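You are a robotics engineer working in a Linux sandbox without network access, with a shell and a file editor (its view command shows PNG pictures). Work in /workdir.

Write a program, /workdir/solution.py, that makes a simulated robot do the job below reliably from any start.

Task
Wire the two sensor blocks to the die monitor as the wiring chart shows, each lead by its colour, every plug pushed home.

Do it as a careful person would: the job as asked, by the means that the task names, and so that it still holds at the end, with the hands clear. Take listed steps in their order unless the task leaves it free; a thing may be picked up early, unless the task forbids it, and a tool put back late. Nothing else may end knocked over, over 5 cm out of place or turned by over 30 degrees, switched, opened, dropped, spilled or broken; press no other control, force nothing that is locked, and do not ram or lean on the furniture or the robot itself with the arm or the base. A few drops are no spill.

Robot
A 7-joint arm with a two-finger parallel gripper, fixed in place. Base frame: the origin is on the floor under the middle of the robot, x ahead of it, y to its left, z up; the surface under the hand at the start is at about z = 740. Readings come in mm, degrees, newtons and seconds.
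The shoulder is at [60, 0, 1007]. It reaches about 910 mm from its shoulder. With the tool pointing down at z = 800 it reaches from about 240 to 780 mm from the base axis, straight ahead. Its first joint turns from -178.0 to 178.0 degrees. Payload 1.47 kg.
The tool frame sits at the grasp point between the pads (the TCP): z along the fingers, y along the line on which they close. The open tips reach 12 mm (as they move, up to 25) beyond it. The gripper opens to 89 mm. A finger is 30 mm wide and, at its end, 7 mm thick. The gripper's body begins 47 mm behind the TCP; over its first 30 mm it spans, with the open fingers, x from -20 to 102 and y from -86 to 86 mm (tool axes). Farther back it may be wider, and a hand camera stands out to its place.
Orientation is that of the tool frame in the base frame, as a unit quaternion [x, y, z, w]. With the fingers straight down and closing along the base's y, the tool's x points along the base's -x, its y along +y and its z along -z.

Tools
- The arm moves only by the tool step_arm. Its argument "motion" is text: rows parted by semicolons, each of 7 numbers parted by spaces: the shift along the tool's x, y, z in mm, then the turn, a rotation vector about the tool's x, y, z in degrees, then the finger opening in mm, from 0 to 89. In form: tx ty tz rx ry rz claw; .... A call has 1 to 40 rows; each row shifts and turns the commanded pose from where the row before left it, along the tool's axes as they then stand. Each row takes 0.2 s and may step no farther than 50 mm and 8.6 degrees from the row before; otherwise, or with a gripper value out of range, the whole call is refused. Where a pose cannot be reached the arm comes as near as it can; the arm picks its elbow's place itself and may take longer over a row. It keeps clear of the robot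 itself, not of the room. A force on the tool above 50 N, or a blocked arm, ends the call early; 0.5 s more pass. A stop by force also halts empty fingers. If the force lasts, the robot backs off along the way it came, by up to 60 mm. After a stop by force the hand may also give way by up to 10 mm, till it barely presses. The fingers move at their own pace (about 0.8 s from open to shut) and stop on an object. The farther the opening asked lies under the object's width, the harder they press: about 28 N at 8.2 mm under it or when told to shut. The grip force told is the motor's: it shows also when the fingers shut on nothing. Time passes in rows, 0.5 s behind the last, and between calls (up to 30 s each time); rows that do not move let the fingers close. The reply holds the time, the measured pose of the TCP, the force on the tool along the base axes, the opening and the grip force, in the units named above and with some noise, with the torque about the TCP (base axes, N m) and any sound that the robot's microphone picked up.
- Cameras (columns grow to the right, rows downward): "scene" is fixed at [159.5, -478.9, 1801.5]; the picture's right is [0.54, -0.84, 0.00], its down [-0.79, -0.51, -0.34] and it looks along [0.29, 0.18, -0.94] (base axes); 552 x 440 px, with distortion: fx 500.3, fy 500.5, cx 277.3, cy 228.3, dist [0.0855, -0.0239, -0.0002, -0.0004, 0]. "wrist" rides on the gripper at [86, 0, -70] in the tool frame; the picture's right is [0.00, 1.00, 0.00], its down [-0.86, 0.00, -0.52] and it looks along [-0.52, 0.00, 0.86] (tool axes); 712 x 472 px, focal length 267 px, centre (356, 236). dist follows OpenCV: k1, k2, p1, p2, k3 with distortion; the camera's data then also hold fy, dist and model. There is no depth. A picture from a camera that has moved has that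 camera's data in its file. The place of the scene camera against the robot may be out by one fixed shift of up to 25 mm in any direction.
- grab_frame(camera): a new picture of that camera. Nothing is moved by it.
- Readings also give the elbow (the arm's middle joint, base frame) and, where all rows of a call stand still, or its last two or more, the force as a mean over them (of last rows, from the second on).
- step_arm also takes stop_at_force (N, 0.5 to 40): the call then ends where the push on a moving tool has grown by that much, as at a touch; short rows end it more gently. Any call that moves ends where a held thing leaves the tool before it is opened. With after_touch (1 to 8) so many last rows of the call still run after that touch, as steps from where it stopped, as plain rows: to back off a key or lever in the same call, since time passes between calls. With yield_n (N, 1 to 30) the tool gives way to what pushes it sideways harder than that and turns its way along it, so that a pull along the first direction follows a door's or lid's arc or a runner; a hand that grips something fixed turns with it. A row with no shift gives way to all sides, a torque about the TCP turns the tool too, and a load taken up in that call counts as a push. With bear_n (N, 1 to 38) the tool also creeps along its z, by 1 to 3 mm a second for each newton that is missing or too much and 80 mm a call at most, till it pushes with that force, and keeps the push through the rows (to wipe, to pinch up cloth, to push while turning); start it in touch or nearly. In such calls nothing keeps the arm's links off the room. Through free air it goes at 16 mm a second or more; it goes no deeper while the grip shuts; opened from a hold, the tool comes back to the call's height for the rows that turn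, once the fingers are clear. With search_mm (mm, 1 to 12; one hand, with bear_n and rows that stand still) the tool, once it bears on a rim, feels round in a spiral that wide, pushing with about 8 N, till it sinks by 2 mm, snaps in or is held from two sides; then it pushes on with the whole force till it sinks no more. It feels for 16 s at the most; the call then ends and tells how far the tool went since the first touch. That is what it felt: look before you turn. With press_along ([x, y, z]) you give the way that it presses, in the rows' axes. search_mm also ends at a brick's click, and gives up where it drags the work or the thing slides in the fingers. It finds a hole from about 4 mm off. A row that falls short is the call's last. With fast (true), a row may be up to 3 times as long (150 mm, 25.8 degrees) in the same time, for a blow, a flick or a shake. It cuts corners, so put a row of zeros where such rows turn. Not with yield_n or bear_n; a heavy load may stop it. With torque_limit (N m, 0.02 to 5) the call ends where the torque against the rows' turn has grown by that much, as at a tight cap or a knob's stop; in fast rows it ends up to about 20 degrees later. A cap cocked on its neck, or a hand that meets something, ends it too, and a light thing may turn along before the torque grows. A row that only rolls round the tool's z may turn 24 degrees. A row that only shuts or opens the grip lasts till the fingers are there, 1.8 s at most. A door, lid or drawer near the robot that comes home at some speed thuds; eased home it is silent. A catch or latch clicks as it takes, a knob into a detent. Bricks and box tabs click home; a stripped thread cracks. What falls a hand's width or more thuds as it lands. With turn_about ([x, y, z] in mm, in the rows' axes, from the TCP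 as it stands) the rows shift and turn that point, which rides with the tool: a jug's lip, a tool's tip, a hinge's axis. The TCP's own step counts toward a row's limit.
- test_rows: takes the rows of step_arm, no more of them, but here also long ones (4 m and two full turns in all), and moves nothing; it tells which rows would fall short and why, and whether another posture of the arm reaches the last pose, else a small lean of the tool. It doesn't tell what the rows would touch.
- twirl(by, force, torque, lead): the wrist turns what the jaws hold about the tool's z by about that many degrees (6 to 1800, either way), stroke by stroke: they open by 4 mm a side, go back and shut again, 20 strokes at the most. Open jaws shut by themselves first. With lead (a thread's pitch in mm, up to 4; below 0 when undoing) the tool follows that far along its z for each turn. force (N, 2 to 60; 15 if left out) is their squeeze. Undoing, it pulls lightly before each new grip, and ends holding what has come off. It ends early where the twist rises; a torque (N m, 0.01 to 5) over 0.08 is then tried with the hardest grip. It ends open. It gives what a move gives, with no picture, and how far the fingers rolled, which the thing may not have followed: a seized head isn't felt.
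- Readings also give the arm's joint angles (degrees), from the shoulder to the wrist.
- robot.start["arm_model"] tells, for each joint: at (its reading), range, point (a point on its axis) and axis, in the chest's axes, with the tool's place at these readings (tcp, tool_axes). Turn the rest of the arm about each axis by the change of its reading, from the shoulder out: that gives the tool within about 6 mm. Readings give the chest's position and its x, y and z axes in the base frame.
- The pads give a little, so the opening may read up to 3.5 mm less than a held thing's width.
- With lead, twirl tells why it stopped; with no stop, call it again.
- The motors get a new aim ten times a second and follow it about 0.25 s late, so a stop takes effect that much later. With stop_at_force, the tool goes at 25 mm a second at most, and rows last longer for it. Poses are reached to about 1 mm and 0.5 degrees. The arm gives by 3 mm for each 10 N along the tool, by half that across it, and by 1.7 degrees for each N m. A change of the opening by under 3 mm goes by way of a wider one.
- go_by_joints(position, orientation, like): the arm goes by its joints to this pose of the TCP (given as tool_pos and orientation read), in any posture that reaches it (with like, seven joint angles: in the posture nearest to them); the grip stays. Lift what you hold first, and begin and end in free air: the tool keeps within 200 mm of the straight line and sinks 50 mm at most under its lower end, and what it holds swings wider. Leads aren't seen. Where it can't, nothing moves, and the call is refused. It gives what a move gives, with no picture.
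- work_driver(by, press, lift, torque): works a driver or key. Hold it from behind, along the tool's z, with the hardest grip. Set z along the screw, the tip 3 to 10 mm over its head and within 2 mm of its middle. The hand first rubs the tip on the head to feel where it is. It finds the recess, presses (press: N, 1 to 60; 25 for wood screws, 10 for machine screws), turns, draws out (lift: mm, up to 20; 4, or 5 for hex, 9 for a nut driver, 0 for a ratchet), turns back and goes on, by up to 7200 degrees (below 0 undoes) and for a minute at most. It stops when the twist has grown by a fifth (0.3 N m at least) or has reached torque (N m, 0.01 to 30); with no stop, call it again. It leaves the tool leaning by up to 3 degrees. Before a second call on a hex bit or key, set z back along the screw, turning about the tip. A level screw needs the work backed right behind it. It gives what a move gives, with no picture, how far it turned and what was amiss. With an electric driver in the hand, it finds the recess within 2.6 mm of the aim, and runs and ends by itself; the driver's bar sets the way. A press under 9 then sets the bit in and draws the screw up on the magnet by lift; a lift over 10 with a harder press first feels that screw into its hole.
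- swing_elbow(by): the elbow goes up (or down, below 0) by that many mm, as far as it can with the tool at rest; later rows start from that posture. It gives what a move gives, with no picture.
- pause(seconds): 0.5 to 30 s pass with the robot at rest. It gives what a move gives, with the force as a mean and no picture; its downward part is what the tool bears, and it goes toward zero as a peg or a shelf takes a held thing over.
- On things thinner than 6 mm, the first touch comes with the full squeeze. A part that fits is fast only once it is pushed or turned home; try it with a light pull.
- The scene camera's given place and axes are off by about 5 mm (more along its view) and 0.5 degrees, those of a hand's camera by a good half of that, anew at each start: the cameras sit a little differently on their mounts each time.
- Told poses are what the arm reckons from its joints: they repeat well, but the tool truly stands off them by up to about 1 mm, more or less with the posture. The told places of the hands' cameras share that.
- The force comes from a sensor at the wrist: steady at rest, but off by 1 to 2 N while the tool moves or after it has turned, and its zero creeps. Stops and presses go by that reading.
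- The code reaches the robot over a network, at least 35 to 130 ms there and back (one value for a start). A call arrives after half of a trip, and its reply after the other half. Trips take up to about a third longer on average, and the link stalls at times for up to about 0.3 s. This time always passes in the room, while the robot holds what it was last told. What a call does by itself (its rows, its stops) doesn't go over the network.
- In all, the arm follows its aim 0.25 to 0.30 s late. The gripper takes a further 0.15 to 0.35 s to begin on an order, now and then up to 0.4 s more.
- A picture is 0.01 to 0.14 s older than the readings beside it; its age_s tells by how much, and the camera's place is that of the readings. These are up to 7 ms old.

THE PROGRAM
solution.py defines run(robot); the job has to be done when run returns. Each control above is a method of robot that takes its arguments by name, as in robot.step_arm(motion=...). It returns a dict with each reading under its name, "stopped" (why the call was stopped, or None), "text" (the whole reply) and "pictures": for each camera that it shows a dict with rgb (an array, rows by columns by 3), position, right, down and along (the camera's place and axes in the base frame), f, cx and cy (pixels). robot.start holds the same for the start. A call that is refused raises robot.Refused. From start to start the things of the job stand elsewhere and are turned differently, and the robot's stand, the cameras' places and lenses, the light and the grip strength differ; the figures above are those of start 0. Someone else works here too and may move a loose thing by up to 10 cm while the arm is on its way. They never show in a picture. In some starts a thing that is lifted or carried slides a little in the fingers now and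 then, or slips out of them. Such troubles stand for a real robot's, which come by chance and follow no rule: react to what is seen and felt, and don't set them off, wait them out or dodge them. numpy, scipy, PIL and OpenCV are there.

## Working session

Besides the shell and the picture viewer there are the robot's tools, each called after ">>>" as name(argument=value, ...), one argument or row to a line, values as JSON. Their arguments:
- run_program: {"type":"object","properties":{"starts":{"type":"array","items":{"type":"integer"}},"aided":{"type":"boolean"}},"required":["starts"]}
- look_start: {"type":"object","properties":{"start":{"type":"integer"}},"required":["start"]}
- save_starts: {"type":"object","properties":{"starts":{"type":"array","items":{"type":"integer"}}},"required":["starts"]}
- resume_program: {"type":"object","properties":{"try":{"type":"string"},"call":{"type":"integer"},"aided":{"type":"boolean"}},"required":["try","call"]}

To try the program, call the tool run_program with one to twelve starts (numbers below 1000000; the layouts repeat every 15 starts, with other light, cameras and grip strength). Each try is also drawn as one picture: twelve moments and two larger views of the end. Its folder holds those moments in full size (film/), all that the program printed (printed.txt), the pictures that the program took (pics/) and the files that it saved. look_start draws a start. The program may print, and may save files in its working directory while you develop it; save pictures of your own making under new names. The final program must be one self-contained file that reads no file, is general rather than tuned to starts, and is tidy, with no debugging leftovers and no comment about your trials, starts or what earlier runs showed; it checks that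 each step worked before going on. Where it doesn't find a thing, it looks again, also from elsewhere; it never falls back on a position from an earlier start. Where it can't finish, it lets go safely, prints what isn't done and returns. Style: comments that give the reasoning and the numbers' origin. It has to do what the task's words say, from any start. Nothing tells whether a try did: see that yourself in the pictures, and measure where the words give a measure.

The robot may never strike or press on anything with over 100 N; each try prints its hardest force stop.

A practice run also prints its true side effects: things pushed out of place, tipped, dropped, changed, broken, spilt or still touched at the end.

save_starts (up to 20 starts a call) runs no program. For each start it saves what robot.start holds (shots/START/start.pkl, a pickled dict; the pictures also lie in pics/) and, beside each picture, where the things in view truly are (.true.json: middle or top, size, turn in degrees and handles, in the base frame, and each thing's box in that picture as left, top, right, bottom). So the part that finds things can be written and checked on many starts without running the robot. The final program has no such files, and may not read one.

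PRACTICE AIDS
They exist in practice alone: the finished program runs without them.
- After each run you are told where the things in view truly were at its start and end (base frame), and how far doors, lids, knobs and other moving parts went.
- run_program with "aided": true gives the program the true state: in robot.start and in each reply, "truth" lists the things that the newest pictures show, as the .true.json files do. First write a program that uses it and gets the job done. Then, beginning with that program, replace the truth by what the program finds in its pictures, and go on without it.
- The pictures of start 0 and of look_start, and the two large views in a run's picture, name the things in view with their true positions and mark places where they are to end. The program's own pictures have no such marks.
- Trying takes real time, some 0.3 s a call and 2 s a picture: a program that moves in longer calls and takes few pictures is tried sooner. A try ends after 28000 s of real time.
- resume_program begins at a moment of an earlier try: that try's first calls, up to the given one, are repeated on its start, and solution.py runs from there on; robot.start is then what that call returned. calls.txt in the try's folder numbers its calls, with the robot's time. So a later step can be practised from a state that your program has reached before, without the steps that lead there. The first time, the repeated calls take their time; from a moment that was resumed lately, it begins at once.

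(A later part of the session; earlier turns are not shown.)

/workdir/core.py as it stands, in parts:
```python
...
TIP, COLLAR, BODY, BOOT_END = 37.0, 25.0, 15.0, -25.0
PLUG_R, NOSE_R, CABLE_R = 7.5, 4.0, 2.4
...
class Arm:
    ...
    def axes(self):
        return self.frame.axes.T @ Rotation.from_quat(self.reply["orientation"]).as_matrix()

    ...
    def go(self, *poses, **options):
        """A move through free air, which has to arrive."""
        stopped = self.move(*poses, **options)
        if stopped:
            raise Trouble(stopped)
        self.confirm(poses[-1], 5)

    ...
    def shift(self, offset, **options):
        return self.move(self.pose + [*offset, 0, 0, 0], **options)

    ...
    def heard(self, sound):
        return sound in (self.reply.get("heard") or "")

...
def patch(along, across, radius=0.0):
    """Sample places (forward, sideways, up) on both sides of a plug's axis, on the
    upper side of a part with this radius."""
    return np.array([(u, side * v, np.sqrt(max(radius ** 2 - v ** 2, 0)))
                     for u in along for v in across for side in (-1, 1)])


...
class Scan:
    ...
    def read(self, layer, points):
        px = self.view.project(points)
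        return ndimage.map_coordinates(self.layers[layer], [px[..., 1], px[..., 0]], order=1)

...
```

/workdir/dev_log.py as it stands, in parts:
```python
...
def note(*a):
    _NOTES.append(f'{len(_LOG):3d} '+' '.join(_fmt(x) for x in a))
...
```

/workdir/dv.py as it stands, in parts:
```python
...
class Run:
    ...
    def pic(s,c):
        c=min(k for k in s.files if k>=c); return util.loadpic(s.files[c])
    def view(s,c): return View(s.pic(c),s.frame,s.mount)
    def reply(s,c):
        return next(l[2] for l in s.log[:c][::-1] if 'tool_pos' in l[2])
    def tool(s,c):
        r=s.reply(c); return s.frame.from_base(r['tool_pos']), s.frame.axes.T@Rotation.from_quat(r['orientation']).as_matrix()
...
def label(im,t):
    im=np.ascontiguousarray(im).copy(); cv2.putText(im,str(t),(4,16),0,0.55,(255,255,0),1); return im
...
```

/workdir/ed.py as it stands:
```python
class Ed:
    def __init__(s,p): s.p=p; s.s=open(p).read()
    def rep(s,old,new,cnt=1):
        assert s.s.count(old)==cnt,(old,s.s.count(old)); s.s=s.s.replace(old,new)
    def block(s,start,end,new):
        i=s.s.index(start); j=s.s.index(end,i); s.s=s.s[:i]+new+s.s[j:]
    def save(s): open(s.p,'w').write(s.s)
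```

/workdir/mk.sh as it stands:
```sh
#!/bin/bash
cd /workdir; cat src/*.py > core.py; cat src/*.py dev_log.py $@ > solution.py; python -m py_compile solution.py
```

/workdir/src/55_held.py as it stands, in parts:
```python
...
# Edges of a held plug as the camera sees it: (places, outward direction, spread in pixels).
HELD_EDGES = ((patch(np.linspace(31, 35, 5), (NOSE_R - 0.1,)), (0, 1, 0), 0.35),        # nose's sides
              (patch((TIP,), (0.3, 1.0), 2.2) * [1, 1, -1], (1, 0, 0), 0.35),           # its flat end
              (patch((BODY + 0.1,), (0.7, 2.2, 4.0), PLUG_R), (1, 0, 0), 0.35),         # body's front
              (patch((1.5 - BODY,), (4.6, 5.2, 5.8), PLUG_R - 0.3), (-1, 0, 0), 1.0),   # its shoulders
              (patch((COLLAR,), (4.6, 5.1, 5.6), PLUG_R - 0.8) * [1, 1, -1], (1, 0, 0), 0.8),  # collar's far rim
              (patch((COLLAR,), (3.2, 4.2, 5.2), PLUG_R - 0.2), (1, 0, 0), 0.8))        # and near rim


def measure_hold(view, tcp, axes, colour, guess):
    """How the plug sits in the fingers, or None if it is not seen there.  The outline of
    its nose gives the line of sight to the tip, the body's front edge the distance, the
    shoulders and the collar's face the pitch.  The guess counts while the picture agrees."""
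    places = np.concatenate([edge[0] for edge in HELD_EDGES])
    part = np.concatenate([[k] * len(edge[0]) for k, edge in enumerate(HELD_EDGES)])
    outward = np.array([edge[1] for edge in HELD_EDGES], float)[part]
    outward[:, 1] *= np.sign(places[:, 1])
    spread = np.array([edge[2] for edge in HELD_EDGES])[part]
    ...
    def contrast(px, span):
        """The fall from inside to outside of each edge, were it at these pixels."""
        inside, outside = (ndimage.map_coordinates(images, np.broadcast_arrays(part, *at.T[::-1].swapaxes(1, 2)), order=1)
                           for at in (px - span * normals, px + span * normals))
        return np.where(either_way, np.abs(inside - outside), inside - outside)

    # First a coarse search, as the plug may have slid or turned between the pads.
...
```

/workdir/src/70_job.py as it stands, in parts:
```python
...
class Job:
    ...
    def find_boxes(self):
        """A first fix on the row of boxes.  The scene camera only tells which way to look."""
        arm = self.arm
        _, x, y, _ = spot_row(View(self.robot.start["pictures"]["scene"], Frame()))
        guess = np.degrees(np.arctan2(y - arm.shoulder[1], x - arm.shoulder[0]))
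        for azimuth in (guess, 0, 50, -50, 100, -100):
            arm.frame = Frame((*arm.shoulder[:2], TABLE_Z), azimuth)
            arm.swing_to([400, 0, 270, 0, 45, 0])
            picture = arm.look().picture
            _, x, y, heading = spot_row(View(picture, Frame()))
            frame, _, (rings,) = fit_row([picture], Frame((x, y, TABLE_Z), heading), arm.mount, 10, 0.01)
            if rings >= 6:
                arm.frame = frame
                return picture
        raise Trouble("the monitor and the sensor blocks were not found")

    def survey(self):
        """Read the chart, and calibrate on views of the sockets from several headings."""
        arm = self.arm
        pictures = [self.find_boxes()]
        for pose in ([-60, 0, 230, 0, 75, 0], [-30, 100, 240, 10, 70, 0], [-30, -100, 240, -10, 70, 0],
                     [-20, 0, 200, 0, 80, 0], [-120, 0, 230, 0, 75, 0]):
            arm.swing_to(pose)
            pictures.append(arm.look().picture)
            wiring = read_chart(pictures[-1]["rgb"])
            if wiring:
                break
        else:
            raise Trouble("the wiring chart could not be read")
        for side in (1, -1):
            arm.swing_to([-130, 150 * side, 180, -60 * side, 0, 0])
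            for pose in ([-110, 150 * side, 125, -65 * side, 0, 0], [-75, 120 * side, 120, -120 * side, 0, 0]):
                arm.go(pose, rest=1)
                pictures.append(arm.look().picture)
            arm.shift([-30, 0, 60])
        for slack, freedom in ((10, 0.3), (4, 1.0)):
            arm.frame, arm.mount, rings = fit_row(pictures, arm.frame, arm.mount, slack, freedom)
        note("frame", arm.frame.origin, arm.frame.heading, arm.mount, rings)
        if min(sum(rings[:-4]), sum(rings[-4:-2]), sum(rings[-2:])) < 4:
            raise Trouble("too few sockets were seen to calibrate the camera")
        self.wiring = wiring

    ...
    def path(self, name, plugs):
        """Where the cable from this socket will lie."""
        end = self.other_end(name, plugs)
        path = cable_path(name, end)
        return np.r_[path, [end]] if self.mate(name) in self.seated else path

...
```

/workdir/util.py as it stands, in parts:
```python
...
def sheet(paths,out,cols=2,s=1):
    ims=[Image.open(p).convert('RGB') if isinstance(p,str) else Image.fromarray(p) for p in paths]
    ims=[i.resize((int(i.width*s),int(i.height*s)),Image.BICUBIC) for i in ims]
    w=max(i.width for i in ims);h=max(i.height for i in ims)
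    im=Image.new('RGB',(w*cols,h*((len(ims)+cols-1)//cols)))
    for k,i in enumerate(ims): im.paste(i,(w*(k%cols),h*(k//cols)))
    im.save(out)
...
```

```bash
cd /workdir && python - <<'E'
from ed import Ed
e=Ed('src/55_held.py')
e.block('HELD_EDGES = (','def measure_hold','''HELD_EDGES = (
    (patch(np.linspace(31, 35, 5), (NOSE_R - 0.1,)), (0, 1, 0), 0.35),                  # nose's sides
    (patch((TIP,), (0.3, 1.0), 2.2) * [1, 1, -1], (1, 0, 0), 0.35),                     # its flat end
    (patch((BODY + 0.1,), (0.7, 2.2, 4.0), PLUG_R), (1, 0, 0), 0.35),                   # body's front
    (patch((1.5 - BODY,), (4.6, 5.2, 5.8), PLUG_R - 0.3), (-1, 0, 0), 1.0),             # its shoulders
    (patch((COLLAR,), (4.6, 5.1, 5.6), PLUG_R - 0.8) * [1, 1, -1], (1, 0, 0), 0.8),     # collar's far rim
    (patch((COLLAR,), (3.2, 4.2, 5.2), PLUG_R - 0.2), (1, 0, 0), 0.8))                  # and near rim


''')
e.rep('''        inside, outside = (ndimage.map_coordinates(images, np.broadcast_arrays(part, *at.T[::-1].swapaxes(1, 2)), order=1)
                           for at in (px - span * normals, px + span * normals))
''','''        inside, outside = (
            ndimage.map_coordinates(images, np.broadcast_arrays(part, at[..., 1], at[..., 0]), order=1)
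            for at in (px - span * normals, px + span * normals))
''')
e.save()
e=Ed('src/70_job.py')
e.rep('''            for pose in ([-110, 150 * side, 125, -65 * side, 0, 0], [-75, 120 * side, 120, -120 * side, 0, 0]):
                arm.go(pose, rest=1)
''','''            for x, y, z, heading in ((-110, 150, 125, -65), (-75, 120, 120, -120)):
                arm.go([x, y * side, z, heading * side, 0, 0], rest=1)
''')
e.rep('''        arm = self.arm
        start = arm.pose
        arm.shift([36, 0, 0], step=2, stop_at_force=20)
        note("pushed", arm.pose - start, arm.frame.axes.T @ arm.reply["force"], arm.reply.get("heard"), arm.reply["opening"])
        return arm.heard("snap")
''','''        note("before", setattr(self, "_p", self.arm.pose)) if setattr(self, "_p", self.arm.pose) else None
        self.arm.shift([36, 0, 0], step=2, stop_at_force=20)
        note("pushed", self.arm.pose - self._p, self.arm.frame.axes.T @ self.arm.reply["force"], self.arm.reply.get("heard"), self.arm.reply["opening"])
        return self.arm.heard("snap")
''')
e.save()
E
cat > final.sh <<'E'
#!/bin/bash
cd /workdir; cat src/*.py | grep -v '^ *note(' > ${1:-solution.py}; python -m py_compile ${1:-solution.py}
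E
chmod +x final.sh; ./final.sh fin.py; ./mk.sh
cat > lint.py <<'E'
import ast,sys,collections
src=open('fin.py').read(); t=ast.parse(src)
loads=collections.Counter(n.id for n in ast.walk(t) if isinstance(n,ast.Name) and isinstance(n.ctx,ast.Load))
attrs=collections.Counter(n.attr for n in ast.walk(t) if isinstance(n,ast.Attribute) and isinstance(n.ctx,ast.Load))
for n in t.body:
    if isinstance(n,ast.Assign):
        for x in ast.walk(n.targets[0]):
            if isinstance(x,ast.Name) and not loads[x.id]: print('unused const',x.id)
for f in ast.walk(t):
    if isinstance(f,ast.FunctionDef):
        if not loads[f.name] and not attrs[f.name] and not f.name.startswith('__'): print('unused def',f.name)
        l={n.id for n in ast.walk(f) if isinstance(n,ast.Name) and isinstance(n.ctx,ast.Load)}
        s={n.id for n in ast.walk(f) if isinstance(n,ast.Name) and isinstance(n.ctx,ast.Store)}|{a.arg for a in f.args.args}
        for v in s-l-{'_'}: print('unused local',f.name,v)
    if isinstance(f,ast.Attribute) and isinstance(f.ctx,ast.Store) and not attrs[f.attr]: print('unused attr',f.attr)
print(len(src.split('\n')),'lines; longest',max(map(len,src.split('\n'))))
E
python lint.py; python - <<'E'
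# the rewritten contrast() must give the same holds as before
import importlib.util,sys,numpy as np,glob
open('/tmp/old.py','w').write(''.join(open(f).read() for f in sorted(glob.glob('/workdir/src_bak2/*.py'))))
sys.path[:0]=['/tmp','/workdir']; import old,fin; from dv import Run
r=Run('015_start73')
for c,col,h in ((47,'green',[.37,0,20.2,0]),(83,'white',[0,0,19.1,.1])):
    print([m.measure_hold(r.view(c),*r.tool(c),col,np.array(h,float)).round(3) for m in (old,fin)])
E
```

```text
unused const CAMERA_AT
unused local cable score
1219 lines; longest 110
[array([-0.248, -0.692, 20.593, -0.705]), array([-0.248, -0.692, 20.593, -0.705])]
[array([-1.583, -0.91 , 19.554,  0.135]), array([-1.583, -0.91 , 19.554,  0.135])]
```

```bash
cd /workdir && sed -i '/^CAMERA_AT/d' src/10_head.py && ./final.sh fin.py && python lint.py && ./mk.sh
```

```text
unused local cable score
1218 lines; longest 110
```

>>> run_program(
  starts=[88,103,118,75,90,74,69,62,50,55,56,63],
)

```text
start 88: the program ran to its end; ended at 788 s after 378 calls; force stops 0; side effects: none; picture: runs/016_start88/film.png
truly, at the start (base frame, mm): yellow sensor lead middle [464.0, 445.0, 743.0]; yellow plug middle [329.0, 563.0, 747.0], turned 54.0 degrees; yellow plug middle [577.0, 307.0, 747.0], turned -146.0 degrees; red sensor lead middle [288.0, 468.0, 743.0]; red plug middle [157.0, 589.0, 747.0], turned 47.0 degrees; red plug middle [420.0, 346.0, 747.0], turned -133.0 degrees; blue sensor lead middle [338.0, 512.0, 743.0]; blue plug middle [231.0, 654.0, 747.0], turned 37.0 degrees; blue plug middle [447.0, 371.0, 747.0], turned -142.0 degrees; white sensor lead middle [555.0, 96.0, 743.0]; white plug middle [423.0, 216.0, 747.0], turned 46.0 degrees; white plug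 middle [678.0, -35.0, 747.0], turned -134.0 degrees; orange sensor lead middle [469.0, 147.0, 748.0]; orange plug middle [345.0, 277.0, 747.0], turned 45.0 degrees; orange plug middle [597.0, 23.0, 747.0], turned -135.0 degrees; green sensor lead middle [604.0, 240.0, 743.0]
truly, at the end (base frame, mm): yellow sensor lead middle [335.0, 449.0, 763.0]; yellow plug middle [354.0, 566.0, 780.0], turned -45.0 degrees; yellow plug middle [460.0, 460.0, 780.0], turned -45.0 degrees; red sensor lead middle [365.0, 425.0, 767.0]; red plug middle [411.0, 510.0, 780.0], turned -45.0 degrees; red plug middle [489.0, 432.0, 780.0], turned -45.0 degrees; blue sensor lead middle [379.0, 414.0, 769.0]; blue plug middle [383.0, 538.0, 780.0], turned -45.0 degrees; blue plug middle [517.0, 404.0, 780.0], turned -45.0 degrees; white sensor lead middle [545.0, 246.0, 767.0]; white plug middle [545.0, 375.0, 780.0], turned -45.0 degrees; white plug middle [651.0, 269.0, 780.0], turned -44.0 degrees; orange sensor lead middle [582.0, 211.0, 771.0]; orange plug middle [573.0, 347.0, 780.0], turned -45.0 degrees; orange plug middle [708.0, 213.0, 780.0], turned -44.0 degrees; green sensor lead middle [579.0, 201.0, 764.0]
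All twelve plugs are home, as the chart shows.

start 103: the program ran to its end; ended at 673 s after 314 calls; force stops 0; side effects: none; picture: runs/016_start103/film.png
truly, at the start (base frame, mm): yellow sensor lead middle [464.0, 445.0, 743.0]; yellow plug middle [329.0, 563.0, 747.0], turned 54.0 degrees; yellow plug middle [577.0, 307.0, 747.0], turned -146.0 degrees; red sensor lead middle [288.0, 468.0, 743.0]; red plug middle [157.0, 589.0, 747.0], turned 47.0 degrees; red plug middle [420.0, 346.0, 747.0], turned -133.0 degrees; blue sensor lead middle [338.0, 512.0, 743.0]; blue plug middle [231.0, 654.0, 747.0], turned 37.0 degrees; blue plug middle [447.0, 371.0, 747.0], turned -142.0 degrees; white sensor lead middle [555.0, 96.0, 743.0]; white plug middle [423.0, 216.0, 747.0], turned 46.0 degrees; white plug middle [678.0, -35.0, 747.0], turned -134.0 degrees; orange sensor lead middle [469.0, 147.0, 748.0]; orange plug middle [345.0, 277.0, 747.0], turned 45.0 degrees; orange plug middle [597.0, 23.0, 747.0], turned -135.0 degrees; green sensor lead middle [604.0, 240.0, 743.0]
truly, at the end (base frame, mm): yellow sensor lead middle [335.0, 449.0, 764.0]; yellow plug middle [354.0, 566.0, 780.0], turned -45.0 degrees; yellow plug middle [460.0, 460.0, 780.0], turned -45.0 degrees; red sensor lead middle [365.0, 425.0, 768.0]; red plug middle [411.0, 510.0, 780.0], turned -45.0 degrees; red plug middle [489.0, 432.0, 780.0], turned -45.0 degrees; blue sensor lead middle [379.0, 413.0, 770.0]; blue plug middle [383.0, 538.0, 780.0], turned -45.0 degrees; blue plug middle [517.0, 404.0, 780.0], turned -46.0 degrees; white sensor lead middle [538.0, 245.0, 772.0]; white plug middle [545.0, 375.0, 780.0], turned -45.0 degrees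; white plug middle [651.0, 269.0, 780.0], turned -45.0 degrees; orange sensor lead middle [581.0, 211.0, 772.0]; orange plug middle [573.0, 347.0, 780.0], turned -45.0 degrees; orange plug middle [708.0, 213.0, 780.0], turned -45.0 degrees; green sensor lead middle [579.0, 201.0, 765.0]
All twelve plugs are home, as the chart shows.

start 118: the program ran to its end; ended at 689 s after 323 calls; force stops 0; side effects: none; picture: runs/016_start118/film.png
truly, at the start (base frame, mm): yellow sensor lead middle [464.0, 445.0, 743.0]; yellow plug middle [329.0, 563.0, 747.0], turned 54.0 degrees; yellow plug middle [577.0, 307.0, 747.0], turned -146.0 degrees; red sensor lead middle [288.0, 468.0, 743.0]; red plug middle [157.0, 589.0, 747.0], turned 47.0 degrees; red plug middle [420.0, 346.0, 747.0], turned -133.0 degrees; blue sensor lead middle [338.0, 512.0, 743.0]; blue plug middle [231.0, 654.0, 747.0], turned 37.0 degrees; blue plug middle [447.0, 371.0, 747.0], turned -142.0 degrees; white sensor lead middle [555.0, 96.0, 743.0]; white plug middle [423.0, 216.0, 747.0], turned 46.0 degrees; white plug middle [678.0, -35.0, 747.0], turned -134.0 degrees; orange sensor lead middle [469.0, 147.0, 748.0]; orange plug middle [345.0, 277.0, 747.0], turned 45.0 degrees; orange plug middle [597.0, 23.0, 747.0], turned -135.0 degrees; green sensor lead middle [604.0, 240.0, 743.0]
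truly, at the end (base frame, mm): yellow sensor lead middle [331.0, 454.0, 765.0]; yellow plug middle [354.0, 566.0, 780.0], turned -45.0 degrees; yellow plug middle [460.0, 460.0, 780.0], turned -45.0 degrees; red sensor lead middle [368.0, 412.0, 765.0]; red plug middle [411.0, 510.0, 780.0], turned -45.0 degrees; red plug middle [489.0, 432.0, 780.0], turned -45.0 degrees; blue sensor lead middle [379.0, 413.0, 770.0]; blue plug middle [382.0, 538.0, 780.0], turned -45.0 degrees; blue plug middle [517.0, 404.0, 780.0], turned -45.0 degrees; white sensor lead middle [538.0, 245.0, 770.0]; white plug middle [545.0, 375.0, 779.0], turned -45.0 degrees; white plug middle [651.0, 269.0, 780.0], turned -45.0 degrees; orange sensor lead middle [582.0, 211.0, 772.0]; orange plug middle [573.0, 347.0, 780.0], turned -45.0 degrees; orange plug middle [708.0, 213.0, 780.0], turned -45.0 degrees; green sensor lead middle [579.0, 201.0, 764.0]
All twelve plugs are home, as the chart shows.

start 75: the program ran to its end; ended at 651 s after 313 calls; force stops 0; side effects: none; picture: runs/016_start75/film.png
truly, at the start (base frame, mm): yellow sensor lead middle [372.0, -24.0, 743.0]; yellow plug middle [357.0, 154.0, 747.0], turned 5.0 degrees; yellow plug middle [388.0, -202.0, 747.0], turned -175.0 degrees; red sensor lead middle [440.0, 10.0, 743.0]; red plug middle [448.0, 189.0, 747.0], turned -3.0 degrees; red plug middle [431.0, -168.0, 747.0], turned 177.0 degrees; blue sensor lead middle [523.0, 7.0, 743.0]; blue plug middle [508.0, 185.0, 747.0], turned 5.0 degrees; blue plug middle [538.0, -172.0, 747.0], turned -175.0 degrees; white sensor lead middle [467.0, -551.0, 744.0]; white plug middle [405.0, -383.0, 748.0], turned 19.0 degrees;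 white plug middle [529.0, -718.0, 747.0], turned -160.0 degrees; orange sensor lead middle [436.0, -423.0, 743.0]; orange plug middle [427.0, -244.0, 747.0], turned 3.0 degrees; orange plug middle [446.0, -601.0, 747.0], turned -177.0 degrees; green sensor lead middle [485.0, -496.0, 745.0]
truly, at the end (base frame, mm): yellow sensor lead middle [454.0, -63.0, 768.0]; yellow plug middle [551.0, 0.0, 780.0], turned -90.0 degrees; yellow plug middle [551.0, -150.0, 780.0], turned -90.0 degrees; red sensor lead middle [451.0, -120.0, 766.0]; red plug middle [551.0, -80.0, 780.0], turned -90.0 degrees; red plug middle [551.0, -190.0, 780.0], turned -90.0 degrees; blue sensor lead middle [462.0, -126.0, 765.0]; blue plug middle [551.0, -40.0, 780.0], turned -90.0 degrees; blue plug middle [551.0, -230.0, 780.0], turned -90.0 degrees; white sensor lead middle [456.0, -358.0, 763.0]; white plug middle [551.0, -270.0, 779.0], turned -90.0 degrees; white plug middle [551.0, -420.0, 780.0], turned -89.0 degrees; orange sensor lead middle [461.0, -414.0, 771.0]; orange plug middle [551.0, -310.0, 780.0], turned -90.0 degrees; orange plug middle [551.0, -500.0, 780.0], turned -90.0 degrees; green sensor lead middle [452.0, -419.0, 765.0]
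Socket F: no grip: the fingers stood 1 mm short and 11 mm apart.
All twelve plugs are home, as the chart shows.

start 90: the program ran to its end; ended at 731 s after 352 calls; force stops 0; side effects: none; picture: runs/016_start90/film.png
truly, at the start (base frame, mm): yellow sensor lead middle [372.0, -24.0, 743.0]; yellow plug middle [357.0, 154.0, 747.0], turned 5.0 degrees; yellow plug middle [388.0, -202.0, 747.0], turned -175.0 degrees; red sensor lead middle [440.0, 10.0, 743.0]; red plug middle [448.0, 189.0, 747.0], turned -3.0 degrees; red plug middle [431.0, -168.0, 747.0], turned 177.0 degrees; blue sensor lead middle [523.0, 7.0, 743.0]; blue plug middle [508.0, 185.0, 747.0], turned 5.0 degrees; blue plug middle [538.0, -172.0, 747.0], turned -175.0 degrees; white sensor lead middle [467.0, -551.0, 744.0]; white plug middle [405.0, -383.0, 748.0], turned 19.0 degrees; white plug middle [529.0, -718.0, 747.0], turned -160.0 degrees; orange sensor lead middle [436.0, -423.0, 743.0]; orange plug middle [427.0, -244.0, 747.0], turned 3.0 degrees; orange plug middle [446.0, -601.0, 747.0], turned -177.0 degrees; green sensor lead middle [485.0, -496.0, 745.0]
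truly, at the end (base frame, mm): yellow sensor lead middle [454.0, -62.0, 767.0]; yellow plug middle [551.0, 0.0, 780.0], turned -90.0 degrees; yellow plug middle [551.0, -150.0, 780.0], turned -90.0 degrees; red sensor lead middle [451.0, -120.0, 765.0]; red plug middle [551.0, -80.0, 780.0], turned -90.0 degrees; red plug middle [551.0, -190.0, 780.0], turned -90.0 degrees; blue sensor lead middle [462.0, -126.0, 765.0]; blue plug middle [551.0, -40.0, 780.0], turned -90.0 degrees; blue plug middle [551.0, -230.0, 780.0], turned -90.0 degrees; white sensor lead middle [456.0, -358.0, 762.0]; white plug middle [551.0, -270.0, 779.0], turned -90.0 degrees; white plug middle [551.0, -420.0, 780.0], turned -90.0 degrees; orange sensor lead middle [460.0, -414.0, 771.0]; orange plug middle [551.0, -310.0, 780.0], turned -90.0 degrees; orange plug middle [551.0, -500.0, 780.0], turned -90.0 degrees; green sensor lead middle [452.0, -418.0, 765.0]
Socket F: no grip: the fingers stood 0 mm short and 4 mm apart.
Socket F: the plug has slid too far in the fingers.
All twelve plugs are home, as the chart shows.

start 74: the program ran to its end; ended at 589 s after 283 calls; force stops 0; side effects: none; picture: runs/016_start74/film.png
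truly, at the start (base frame, mm): yellow sensor lead middle [267.0, 419.0, 743.0]; yellow plug middle [150.0, 554.0, 747.0], turned 41.0 degrees; yellow plug middle [384.0, 284.0, 747.0], turned -139.0 degrees; red sensor lead middle [331.0, 436.0, 743.0]; red plug middle [204.0, 562.0, 747.0], turned 45.0 degrees; red plug middle [458.0, 310.0, 747.0], turned -135.0 degrees; blue sensor lead middle [396.0, 515.0, 743.0]; blue plug middle [291.0, 660.0, 747.0], turned 36.0 degrees; blue plug middle [501.0, 370.0, 747.0], turned -144.0 degrees; white sensor lead middle [587.0, 78.0, 743.0]; white plug middle [450.0, 193.0, 747.0], turned 50.0 degrees; white plug middle [723.0, -38.0, 747.0], turned -130.0 degrees; orange sensor lead middle [654.0, 87.0, 743.0]; orange plug middle [512.0, 196.0, 747.0], turned 52.0 degrees; orange plug middle [795.0, -23.0, 747.0], turned -128.0 degrees; green sensor lead middle [754.0, 155.0, 743.0]
truly, at the end (base frame, mm): yellow sensor lead middle [366.0, 418.0, 767.0]; yellow plug middle [390.0, 531.0, 780.0], turned -45.0 degrees; yellow plug middle [496.0, 425.0, 780.0], turned -45.0 degrees; red sensor lead middle [404.0, 376.0, 766.0]; red plug middle [446.0, 474.0, 780.0], turned -45.0 degrees; red plug middle [524.0, 397.0, 780.0], turned -45.0 degrees; blue sensor lead middle [416.0, 379.0, 765.0]; blue plug middle [418.0, 503.0, 780.0], turned -45.0 degrees; blue plug middle [552.0, 368.0, 780.0], turned -45.0 degrees; white sensor lead middle [573.0, 210.0, 770.0]; white plug middle [580.0, 340.0, 780.0], turned -45.0 degrees; white plug middle [687.0, 234.0, 780.0], turned -45.0 degrees; orange sensor lead middle [618.0, 175.0, 768.0]; orange plug middle [609.0, 312.0, 780.0], turned -45.0 degrees; orange plug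 middle [743.0, 177.0, 780.0], turned -45.0 degrees; green sensor lead middle [617.0, 164.0, 763.0]
All twelve plugs are home, as the chart shows.

start 69: the program ran to its end; ended at 538 s after 264 calls; force stops 0; side effects: none; picture: runs/016_start69/film.png
truly, at the start (base frame, mm): yellow sensor lead middle [279.0, 365.0, 743.0]; yellow plug middle [165.0, 502.0, 747.0], turned 40.0 degrees; yellow plug middle [394.0, 228.0, 747.0], turned -140.0 degrees; red sensor lead middle [347.0, 550.0, 743.0]; red plug middle [217.0, 673.0, 747.0], turned 47.0 degrees; red plug middle [477.0, 427.0, 747.0], turned -133.0 degrees; blue sensor lead middle [350.0, 447.0, 743.0]; blue plug middle [229.0, 578.0, 747.0], turned 43.0 degrees; blue plug middle [472.0, 315.0, 747.0], turned -137.0 degrees; white sensor lead middle [619.0, 43.0, 743.0]; white plug middle [489.0, 166.0, 747.0], turned 46.0 degrees; white plug middle [748.0, -80.0, 747.0], turned -134.0 degrees; orange sensor lead middle [684.0, 150.0, 745.0]; orange plug middle [526.0, 237.0, 747.0], turned 57.0 degrees; orange plug middle [846.0, 74.0, 747.0], turned -115.0 degrees; green sensor lead middle [690.0, 142.0, 743.0]
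truly, at the end (base frame, mm): yellow sensor lead middle [366.0, 418.0, 768.0]; yellow plug middle [390.0, 531.0, 780.0], turned -45.0 degrees; yellow plug middle [496.0, 425.0, 780.0], turned -45.0 degrees; red sensor lead middle [404.0, 377.0, 763.0]; red plug middle [446.0, 474.0, 780.0], turned -45.0 degrees; red plug middle [524.0, 397.0, 780.0], turned -45.0 degrees; blue sensor lead middle [415.0, 377.0, 769.0]; blue plug middle [418.0, 503.0, 780.0], turned -45.0 degrees; blue plug middle [552.0, 368.0, 780.0], turned -45.0 degrees; white sensor lead middle [574.0, 210.0, 768.0]; white plug middle [581.0, 340.0, 780.0], turned -45.0 degrees; white plug middle [687.0, 234.0, 780.0], turned -45.0 degrees; orange sensor lead middle [619.0, 175.0, 767.0]; orange plug middle [609.0, 312.0, 780.0], turned -45.0 degrees; orange plug middle [743.0, 177.0, 780.0], turned -45.0 degrees; green sensor lead middle [617.0, 163.0, 765.0]
All twelve plugs are home, as the chart shows.

start 62: the program ran to its end; ended at 594 s after 286 calls; force stops 0; side effects: none; picture: runs/016_start62/film.png
truly, at the start (base frame, mm): yellow sensor lead middle [254.0, 435.0, 743.0]; yellow plug middle [120.0, 553.0, 747.0], turned 49.0 degrees; yellow plug middle [389.0, 317.0, 747.0], turned -131.0 degrees; red sensor lead middle [416.0, 458.0, 743.0]; red plug middle [283.0, 577.0, 747.0], turned 48.0 degrees; red plug middle [550.0, 339.0, 747.0], turned -132.0 degrees; blue sensor lead middle [347.0, 575.0, 743.0]; blue plug middle [252.0, 727.0, 747.0], turned 32.0 degrees; blue plug middle [442.0, 424.0, 747.0], turned -148.0 degrees; white sensor lead middle [687.0, 125.0, 743.0]; white plug middle [556.0, 246.0, 747.0], turned 47.0 degrees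; white plug middle [817.0, 1.0, 747.0], turned -134.0 degrees; orange sensor lead middle [573.0, 101.0, 743.0]; orange plug middle [471.0, 248.0, 747.0], turned 35.0 degrees; orange plug middle [676.0, -46.0, 747.0], turned -145.0 degrees; green sensor lead middle [574.0, 248.0, 743.0]
truly, at the end (base frame, mm): yellow sensor lead middle [330.0, 454.0, 767.0]; yellow plug middle [354.0, 566.0, 780.0], turned -45.0 degrees; yellow plug middle [460.0, 460.0, 780.0], turned -45.0 degrees; red sensor lead middle [367.0, 432.0, 762.0]; red plug middle [411.0, 510.0, 780.0], turned -45.0 degrees; red plug middle [489.0, 432.0, 780.0], turned -45.0 degrees; blue sensor lead middle [385.0, 428.0, 764.0]; blue plug middle [382.0, 538.0, 780.0], turned -45.0 degrees; blue plug middle [516.0, 404.0, 780.0], turned -46.0 degrees; white sensor lead middle [546.0, 249.0, 772.0]; white plug middle [545.0, 375.0, 780.0], turned 137.0 degrees; white plug middle [651.0, 269.0, 780.0], turned 134.0 degrees; orange sensor lead middle [579.0, 216.0, 764.0]; orange plug middle [573.0, 347.0, 780.0], turned -45.0 degrees; orange plug middle [708.0, 213.0, 780.0], turned -45.0 degrees; green sensor lead middle [581.0, 210.0, 760.0]
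Socket 2: the plug is not seen straight in the fingers.
All twelve plugs are home, as the chart shows.

start 50: the program ran to its end; ended at 853 s after 453 calls; force stops 0; side effects: none; picture: runs/016_start50/film.png
truly, at the start (base frame, mm): yellow sensor lead middle [203.0, 468.0, 743.0]; yellow plug middle [88.0, 605.0, 747.0], turned 40.0 degrees; yellow plug middle [318.0, 331.0, 747.0], turned -140.0 degrees; red sensor lead middle [237.0, 513.0, 743.0]; red plug middle [128.0, 655.0, 747.0], turned 37.0 degrees; red plug middle [345.0, 371.0, 747.0], turned -143.0 degrees; blue sensor lead middle [288.0, 545.0, 743.0]; blue plug middle [172.0, 681.0, 747.0], turned 40.0 degrees; blue plug middle [403.0, 408.0, 747.0], turned -140.0 degrees; white sensor lead middle [635.0, 129.0, 743.0]; white plug middle [477.0, 214.0, 747.0], turned 62.0 degrees; white plug middle [792.0, 45.0, 747.0], turned -118.0 degrees; orange sensor lead middle [580.0, 286.0, 743.0]; orange plug middle [456.0, 415.0, 747.0], turned 44.0 degrees; orange plug middle [703.0, 157.0, 747.0], turned -136.0 degrees; green sensor lead middle [668.0, 225.0, 744.0]
truly, at the end (base frame, mm): yellow sensor lead middle [295.0, 489.0, 766.0]; yellow plug middle [319.0, 602.0, 780.0], turned -45.0 degrees; yellow plug middle [425.0, 496.0, 780.0], turned -45.0 degrees; red sensor lead middle [333.0, 447.0, 764.0]; red plug middle [375.0, 545.0, 780.0], turned -45.0 degrees; red plug middle [453.0, 467.0, 780.0], turned -45.0 degrees; blue sensor lead middle [345.0, 449.0, 764.0]; blue plug middle [347.0, 573.0, 780.0], turned -45.0 degrees; blue plug middle [481.0, 439.0, 780.0], turned -45.0 degrees; white sensor lead middle [494.0, 287.0, 766.0]; white plug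 middle [510.0, 411.0, 780.0], turned -45.0 degrees; white plug middle [616.0, 305.0, 780.0], turned -45.0 degrees; orange sensor lead middle [548.0, 249.0, 767.0]; orange plug middle [538.0, 382.0, 780.0], turned -44.0 degrees; orange plug middle [672.0, 248.0, 779.0], turned -45.0 degrees; green sensor lead middle [467.0, 246.0, 752.0]
Socket E: no grip: the fingers stood 7 mm short and 24 mm apart.
Socket E: no grip: the fingers stood 1 mm short and 16 mm apart.
Socket E: no grip: the fingers stood 2 mm short and 17 mm apart.
Socket E: no grip: the fingers stood 1 mm short and 17 mm apart.
Not done: no plug is home in socket E

start 55: the program ran to its end; ended at 589 s after 282 calls; force stops 0; side effects: none; picture: runs/016_start55/film.png
truly, at the start (base frame, mm): yellow sensor lead middle [267.0, 325.0, 743.0]; yellow plug middle [122.0, 430.0, 747.0], turned 54.0 degrees; yellow plug middle [412.0, 221.0, 747.0], turned -126.0 degrees; red sensor lead middle [334.0, 353.0, 743.0]; red plug middle [199.0, 471.0, 747.0], turned 49.0 degrees; red plug middle [469.0, 236.0, 747.0], turned -131.0 degrees; blue sensor lead middle [424.0, 428.0, 743.0]; blue plug middle [353.0, 591.0, 747.0], turned 25.0 degrees; blue plug middle [504.0, 266.0, 747.0], turned -155.0 degrees; white sensor lead middle [588.0, 23.0, 743.0]; white plug middle [450.0, 136.0, 747.0], turned 51.0 degrees; white plug middle [727.0, -89.0, 747.0], turned -129.0 degrees; orange sensor lead middle [511.0, 46.0, 743.0]; orange plug middle [390.0, 178.0, 747.0], turned 43.0 degrees; orange plug middle [633.0, -85.0, 747.0], turned -137.0 degrees; green sensor lead middle [704.0, 79.0, 743.0]
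truly, at the end (base frame, mm): yellow sensor lead middle [369.0, 342.0, 766.0]; yellow plug middle [390.0, 460.0, 780.0], turned -45.0 degrees; yellow plug middle [496.0, 354.0, 780.0], turned -45.0 degrees; red sensor lead middle [404.0, 306.0, 765.0]; red plug middle [446.0, 404.0, 780.0], turned -45.0 degrees; red plug middle [524.0, 326.0, 780.0], turned -45.0 degrees; blue sensor lead middle [414.0, 311.0, 766.0]; blue plug middle [418.0, 432.0, 780.0], turned -45.0 degrees; blue plug middle [552.0, 298.0, 780.0], turned -46.0 degrees; white sensor lead middle [574.0, 139.0, 767.0]; white plug middle [580.0, 269.0, 780.0], turned -45.0 degrees; white plug middle [687.0, 163.0, 780.0], turned -45.0 degrees; orange sensor lead middle [618.0, 104.0, 770.0]; orange plug middle [609.0, 241.0, 780.0], turned -45.0 degrees; orange plug middle [743.0, 107.0, 780.0], turned -45.0 degrees; green sensor lead middle [617.0, 93.0, 763.0]
All twelve plugs are home, as the chart shows.

start 56: the program ran to its end; ended at 653 s after 311 calls; force stops 0; side effects: none; picture: runs/016_start56/film.png
truly, at the start (base frame, mm): yellow sensor lead middle [215.0, 367.0, 743.0]; yellow plug middle [99.0, 504.0, 747.0], turned 40.0 degrees; yellow plug middle [330.0, 231.0, 747.0], turned -140.0 degrees; red sensor lead middle [254.0, 415.0, 743.0]; red plug middle [124.0, 537.0, 747.0], turned 47.0 degrees; red plug middle [385.0, 293.0, 747.0], turned -133.0 degrees; blue sensor lead middle [291.0, 444.0, 743.0]; blue plug middle [162.0, 568.0, 747.0], turned 46.0 degrees; blue plug middle [420.0, 320.0, 747.0], turned -134.0 degrees; white sensor lead middle [513.0, 61.0, 743.0]; white plug middle [387.0, 187.0, 747.0], turned 45.0 degrees; white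 plug middle [640.0, -65.0, 747.0], turned -135.0 degrees; orange sensor lead middle [608.0, 129.0, 743.0]; orange plug middle [531.0, 286.0, 747.0], turned 32.0 degrees; orange plug middle [698.0, -16.0, 747.0], turned -137.0 degrees; green sensor lead middle [596.0, 138.0, 745.0]
truly, at the end (base frame, mm): yellow sensor lead middle [295.0, 418.0, 768.0]; yellow plug middle [319.0, 531.0, 780.0], turned -45.0 degrees; yellow plug middle [425.0, 425.0, 780.0], turned -45.0 degrees; red sensor lead middle [333.0, 376.0, 766.0]; red plug middle [375.0, 474.0, 780.0], turned -45.0 degrees; red plug middle [453.0, 397.0, 780.0], turned -45.0 degrees; blue sensor lead middle [345.0, 378.0, 765.0]; blue plug middle [347.0, 503.0, 780.0], turned -45.0 degrees; blue plug middle [482.0, 368.0, 780.0], turned -45.0 degrees; white sensor lead middle [503.0, 210.0, 768.0]; white plug middle [510.0, 340.0, 780.0], turned -45.0 degrees; white plug middle [616.0, 234.0, 779.0], turned -45.0 degrees; orange sensor lead middle [547.0, 176.0, 766.0]; orange plug middle [538.0, 312.0, 780.0], turned -45.0 degrees; orange plug middle [672.0, 177.0, 780.0], turned -45.0 degrees; green sensor lead middle [547.0, 163.0, 764.0]
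Socket E: no grip: the fingers stood 6 mm short and 0 mm apart.
All twelve plugs are home, as the chart shows.

start 63: the program ran to its end; ended at 545 s after 263 calls; force stops 0; side effects: none; picture: runs/016_start63/film.png
truly, at the start (base frame, mm): yellow sensor lead middle [274.0, 202.0, 743.0]; yellow plug middle [147.0, 328.0, 747.0], turned 45.0 degrees; yellow plug middle [401.0, 76.0, 747.0], turned -135.0 degrees; red sensor lead middle [313.0, 260.0, 743.0]; red plug middle [193.0, 393.0, 747.0], turned 42.0 degrees; red plug middle [433.0, 128.0, 747.0], turned -138.0 degrees; blue sensor lead middle [353.0, 359.0, 743.0]; blue plug middle [215.0, 472.0, 747.0], turned 51.0 degrees; blue plug middle [491.0, 246.0, 747.0], turned -129.0 degrees; white sensor lead middle [648.0, -108.0, 743.0]; white plug middle [529.0, 25.0, 747.0], turned 42.0 degrees; white plug middle [767.0, -242.0, 747.0], turned -138.0 degrees; orange sensor lead middle [736.0, 25.0, 743.0]; orange plug middle [609.0, 150.0, 747.0], turned 46.0 degrees; orange plug middle [864.0, -100.0, 747.0], turned -134.0 degrees; green sensor lead middle [612.0, -9.0, 743.0]
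truly, at the end (base frame, mm): yellow sensor lead middle [366.0, 276.0, 767.0]; yellow plug middle [390.0, 389.0, 779.0], turned -45.0 degrees; yellow plug middle [496.0, 284.0, 780.0], turned -45.0 degrees; red sensor lead middle [404.0, 234.0, 766.0]; red plug middle [446.0, 333.0, 780.0], turned -45.0 degrees; red plug middle [524.0, 255.0, 780.0], turned -45.0 degrees; blue sensor lead middle [416.0, 237.0, 764.0]; blue plug middle [418.0, 361.0, 779.0], turned -45.0 degrees; blue plug middle [552.0, 227.0, 780.0], turned -45.0 degrees; white sensor lead middle [574.0, 68.0, 770.0]; white plug middle [581.0, 199.0, 780.0], turned -45.0 degrees; white plug middle [687.0, 92.0, 780.0], turned -45.0 degrees; orange sensor lead middle [619.0, 34.0, 766.0]; orange plug middle [609.0, 170.0, 780.0], turned -45.0 degrees; orange plug middle [743.0, 36.0, 780.0], turned -45.0 degrees; green sensor lead middle [616.0, 22.0, 767.0]
All twelve plugs are home, as the chart shows.
```

```bash
cd /workdir && grep -v joints runs/016_start50/notes.txt | awk '$1>=180' | cut -c1-165
```

```text
182 option D [-139.8 -288.2] -81.5 0.91 0.00 0.00 1.40 (0.00 [0.00 0.00])
182 option E [-37.8 -362.3] -57.3 0.87 0.00 0.00 1.98 (3.20 [0.00 0.00])
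182 option F [-58.9 -327.7] -88.9 0.71 0.00 0.00 3.67 (3.87 [0.00 0.00])
182 == plug D white
185 close (white [-139.8 -289.6 7.50] -81.4 0.95) (0.00 [-139.8 -289.6 27.0 -81.4 0.00 0.00] 24)
189 width 14.4 short 0.63 19.3
189 hold [-0.16 0.00 19.3 0.07]
192 held 14.4 [-0.16 0.00 19.3 0.07] [0.00 -0.65 19.5 0.53] [0.17 -0.65 0.55]
195 pushed [19.1 -0.70 0.30 -0.15 -0.51 -0.04] [-1.06 -0.07 -1.00] snap 14.4
200 option E [-38.2 -361.5] -57.2 0.87 0.00 0.00 1.98 (3.20 [0.00 0.00])
200 option F [-59.7 -325.8] -88.1 0.72 0.00 0.00 3.37 (3.70 [0.00 0.00])
200 == plug E green
203 close (green [-38.6 -361.6 7.50] -57.8 0.97) (0.08 [-38.6 -361.6 27.0 -57.8 0.00 0.00] 24)
206 width 24 short 7.02 0.00
206 TROUBLE E no grip: the fingers stood 7 mm short and 24 mm apart
211 option E [-37.3 -354.7] -53.6 0.87 0.00 0.00 7.87 None
211 option F [-62.5 -328.7] -79.9 0.75 0.00 0.00 3.08 (4.92 [0.00 0.00])
211 == plug F orange
214 close (orange [-61.8 -330.0 7.50] -78.7 0.70) (6.22 [-63.8 -320.2 27.0 -78.7 0.00 0.00] 24)
218 width 14.8 short 0.77 20.6
218 hold [9.68 0.00 18.8 0.00]
222 held 14.8 [9.68 0.00 18.8 0.00] [10.5 -0.46 19.6 -0.34] [0.84 -0.46 0.66]
225 pushed [19.9 0.01 -3.10 -0.41 -1.00 0.29] [0.85 -0.28 -2.40] snap 14.1
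230 option E [-41.5 -227.2] 15.7 0.93 0 0 7.91 None
234 gaps ()
234 tug E [-41.5 -227.2 7.50] [-160.0 -226.0 2.40] [-200.0 -169.1 2.40] (0.00 [-160.0 -226.0 25.0 -42.0 0.00 0.00] 24)
240 width 4.20 short 0.65 20.1
241 tugged [-199.6 -169.6 37.8] None 4.20
247 option E [-86.7 -235.5] -20.8 0.76 0 0 9.87 None
251 gaps ()
251 tug E [-86.7 -235.5 7.50] [-170.0 -200.0 2.40] [-200.0 -128.8 2.40] (0.00 [-170.0 -200.0 25.0 -24.0 0.00 0.00] 24)
257 width 4.20 short 1.13 19.6
258 tugged [-199.2 -127.8 36.7] None 4.20
264 option E [-120.0 -185.5] -24.1 0.78 0 0 11.7 None
268 gaps ()
268 tug E [-120.0 -185.5 7.50] [-186.0 -148.0 2.40] [-154.9 -74.3 2.40] (0.00 [-186.0 -148.0 25.0 -30.0 0.00 0.00] 24)
274 width 4.20 short 0.56 19.8
275 tugged [-154.3 -73.2 36.6] None 4.20
285 option E [-121.6 -146.2] -26.5 0.64 0 0 13.8 (6.63 [0.00 0.00])
285 == plug E green
288 close (green [-122.5 -146.2 7.50] -24.7 0.72) (5.45 [-104.9 -155.8 27.6 -24.7 0.00 4.00] 24)
295 width 16.3 short 0.80 19.6
295 TROUBLE E no grip: the fingers stood 1 mm short and 16 mm apart
302 option E [-123.8 -155.1] -29.0 0.56 0 0 20.6 None
308 gaps ()
308 tug E [-123.8 -155.1 7.50] [-178.0 -118.0 2.40] [-200.0 -170.6 2.40] (0.00 [-178.0 -118.0 25.0 -36.0 0.00 0.00] 24)
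314 width 4.20 short 1.19 20.0
315 tugged [-200.1 -169.8 37.4] None 4.20
321 option E [-141.5 -199.6] -34.2 0.65 0 0 15.2 (3.64 [0.00 0.00])
323 option E [-144.3 -202.1] -34.5 0.54 0 0 18.2 (3.15 [0.00 0.00])
325 option E [-141.6 -199.3] -34.2 0.73 0 0 12.7 (3.40 [0.00 0.00])
325 == plug E green
328 close (green [-141.8 -199.7 7.50] -35.3 0.70) (4.12 [-150.0 -194.0 27.0 -35.3 0.00 0.00] 24)
335 width 16.7 short 1.75 20.3
335 TROUBLE E no grip: the fingers stood 2 mm short and 17 mm apart
341 option E [-145.6 -200.4] -48.2 0.70 0 0 19.5 None
343 option E [-144.8 -201.8] -49.9 0.85 0 0 17.9 None
347 gaps ()
347 tug E [-145.6 -200.4 7.50] [-188.0 -154.0 2.40] [-154.1 -81.5 2.40] (0.00 [-188.0 -154.0 25.0 -48.0 0.00 0.00] 24)
353 width 4.20 short 0.79 19.4
354 tugged [-155.0 -81.2 37.8] None 4.20
360 option E [-139.5 -152.0] -43.1 0.64 0 0 19.1 (4.88 [0.00 0.00])
362 option E [-140.0 -153.6] -48.4 0.72 0 0 17.5 (6.32 [0.00 0.00])
362 == plug E green
365 close (green [-139.3 -151.9 7.50] -44.4 0.66) (5.22 [-146.4 -144.9 27.0 -44.4 0.00 0.00] 24)
372 width 16.7 short 1.16 19.6
372 TROUBLE E no grip: the fingers stood 1 mm short and 17 mm apart
378 option E [-141.0 -155.3] -43.9 0.73 0 0 21.5 None
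382 gaps ()
382 tug E [-141.0 -155.3 7.50] [-184.0 -106.0 2.40] [-200.0 -151.0 2.40] (0.00 [-184.0 -106.0 25.0 -54.0 0.00 0.00] 24)
388 width 4.20 short 0.96 19.8
389 tugged [-199.1 -150.6 37.0] None 4.20
397 gaps ((D 0.07) (F 0.30))
401 gaps ((1 -0.43) (2 -0.29) (3 -0.10) (4 0.08) (5 -0.18) (6 0.24))
405 gaps ((A 0.17) (B 0.27) (C 0.13))
409 gaps ((D -0.11) (F 0.13))
413 gaps ((1 -0.32) (2 -0.21) (3 0.06) (4 0.20) (5 -0.08) (6 0.43))
417 gaps ((A 0.35) (B 0.28) (C 0.30))
421 gaps ((D -0.14) (F 0.06))
425 gaps ((1 -0.08) (2 -0.02) (3 0.26) (4 0.32) (5 -0.04) (6 0.50))
429 gaps ((A 0.27) (B 0.33) (C 0.31))
433 gaps ((D -0.03) (F 0.18))
437 gaps ((1 -0.37) (2 -0.27) (3 -0.01) (4 0.07) (5 -0.26) (6 0.32))
441 gaps ((A 0.05) (B 0.09) (C 0.07))
445 gaps ((D -0.21) (F 0.05))
449 gaps ((1 -0.31) (2 -0.20) (3 0.12) (4 0.18) (5 -0.15) (6 0.40))
453 gaps ((A 0.25) (B 0.30) (C 0.26))
```

View /workdir/runs/016_start50/film.png

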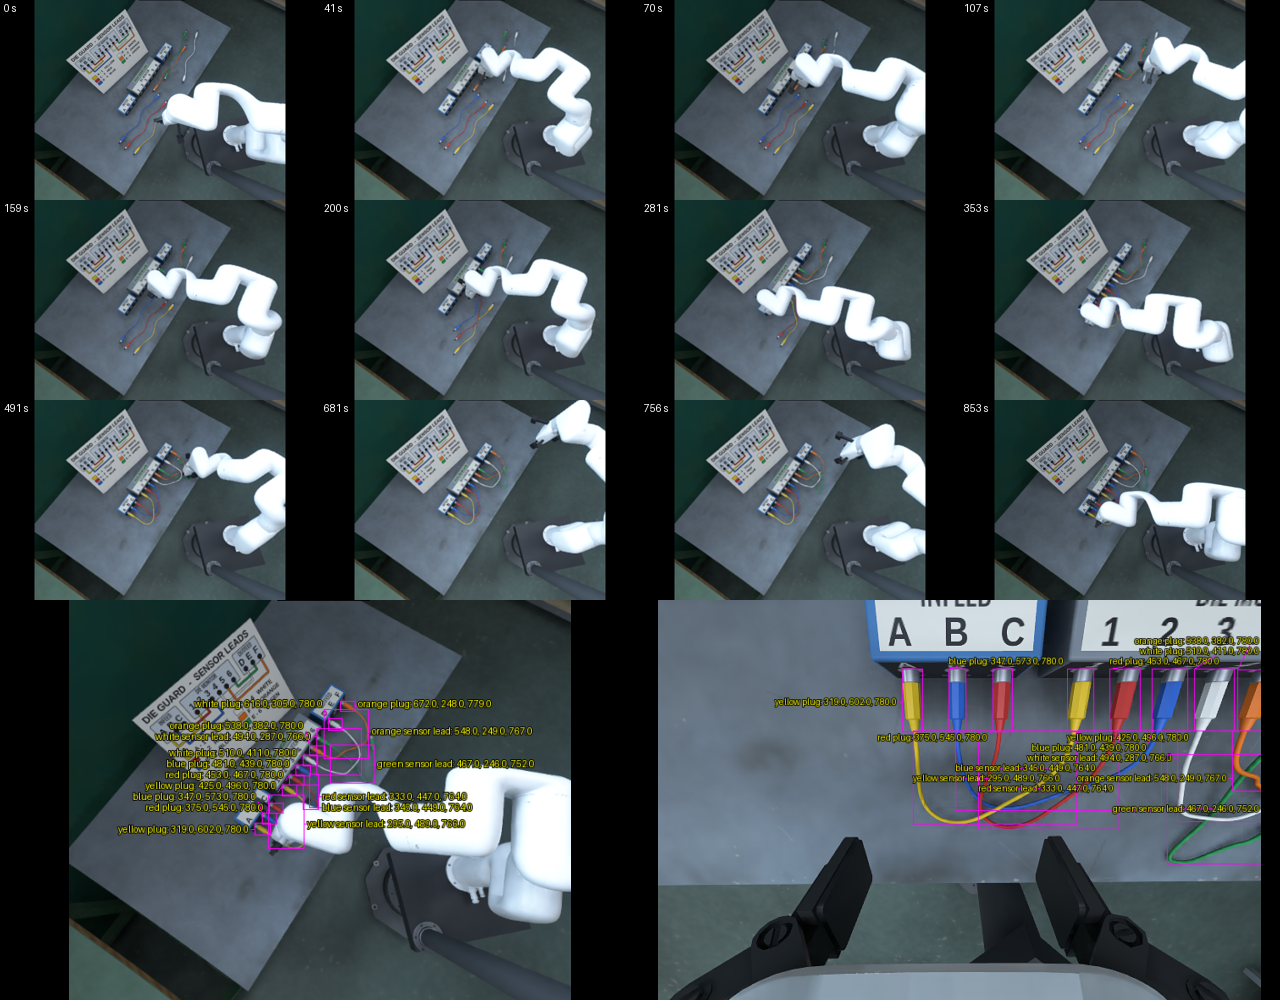

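```bash
cd /workdir && cat > mv2.py <<'E'
# python mv2.py RUN c1 c2 ... -> v/s.png, top 330 rows, 3 columns
import sys
from dv import *
r=Run(sys.argv[1]); ims=[label(r.pic(int(c))['rgb'][:330,116:596],c) for c in sys.argv[2:]]
util.sheet(ims,'v/s.png',cols=3)
E
python mv2.py 016_start50 200 203 211 214 230 247 264 288 328 365 378 397
```

```text
(no output)
```

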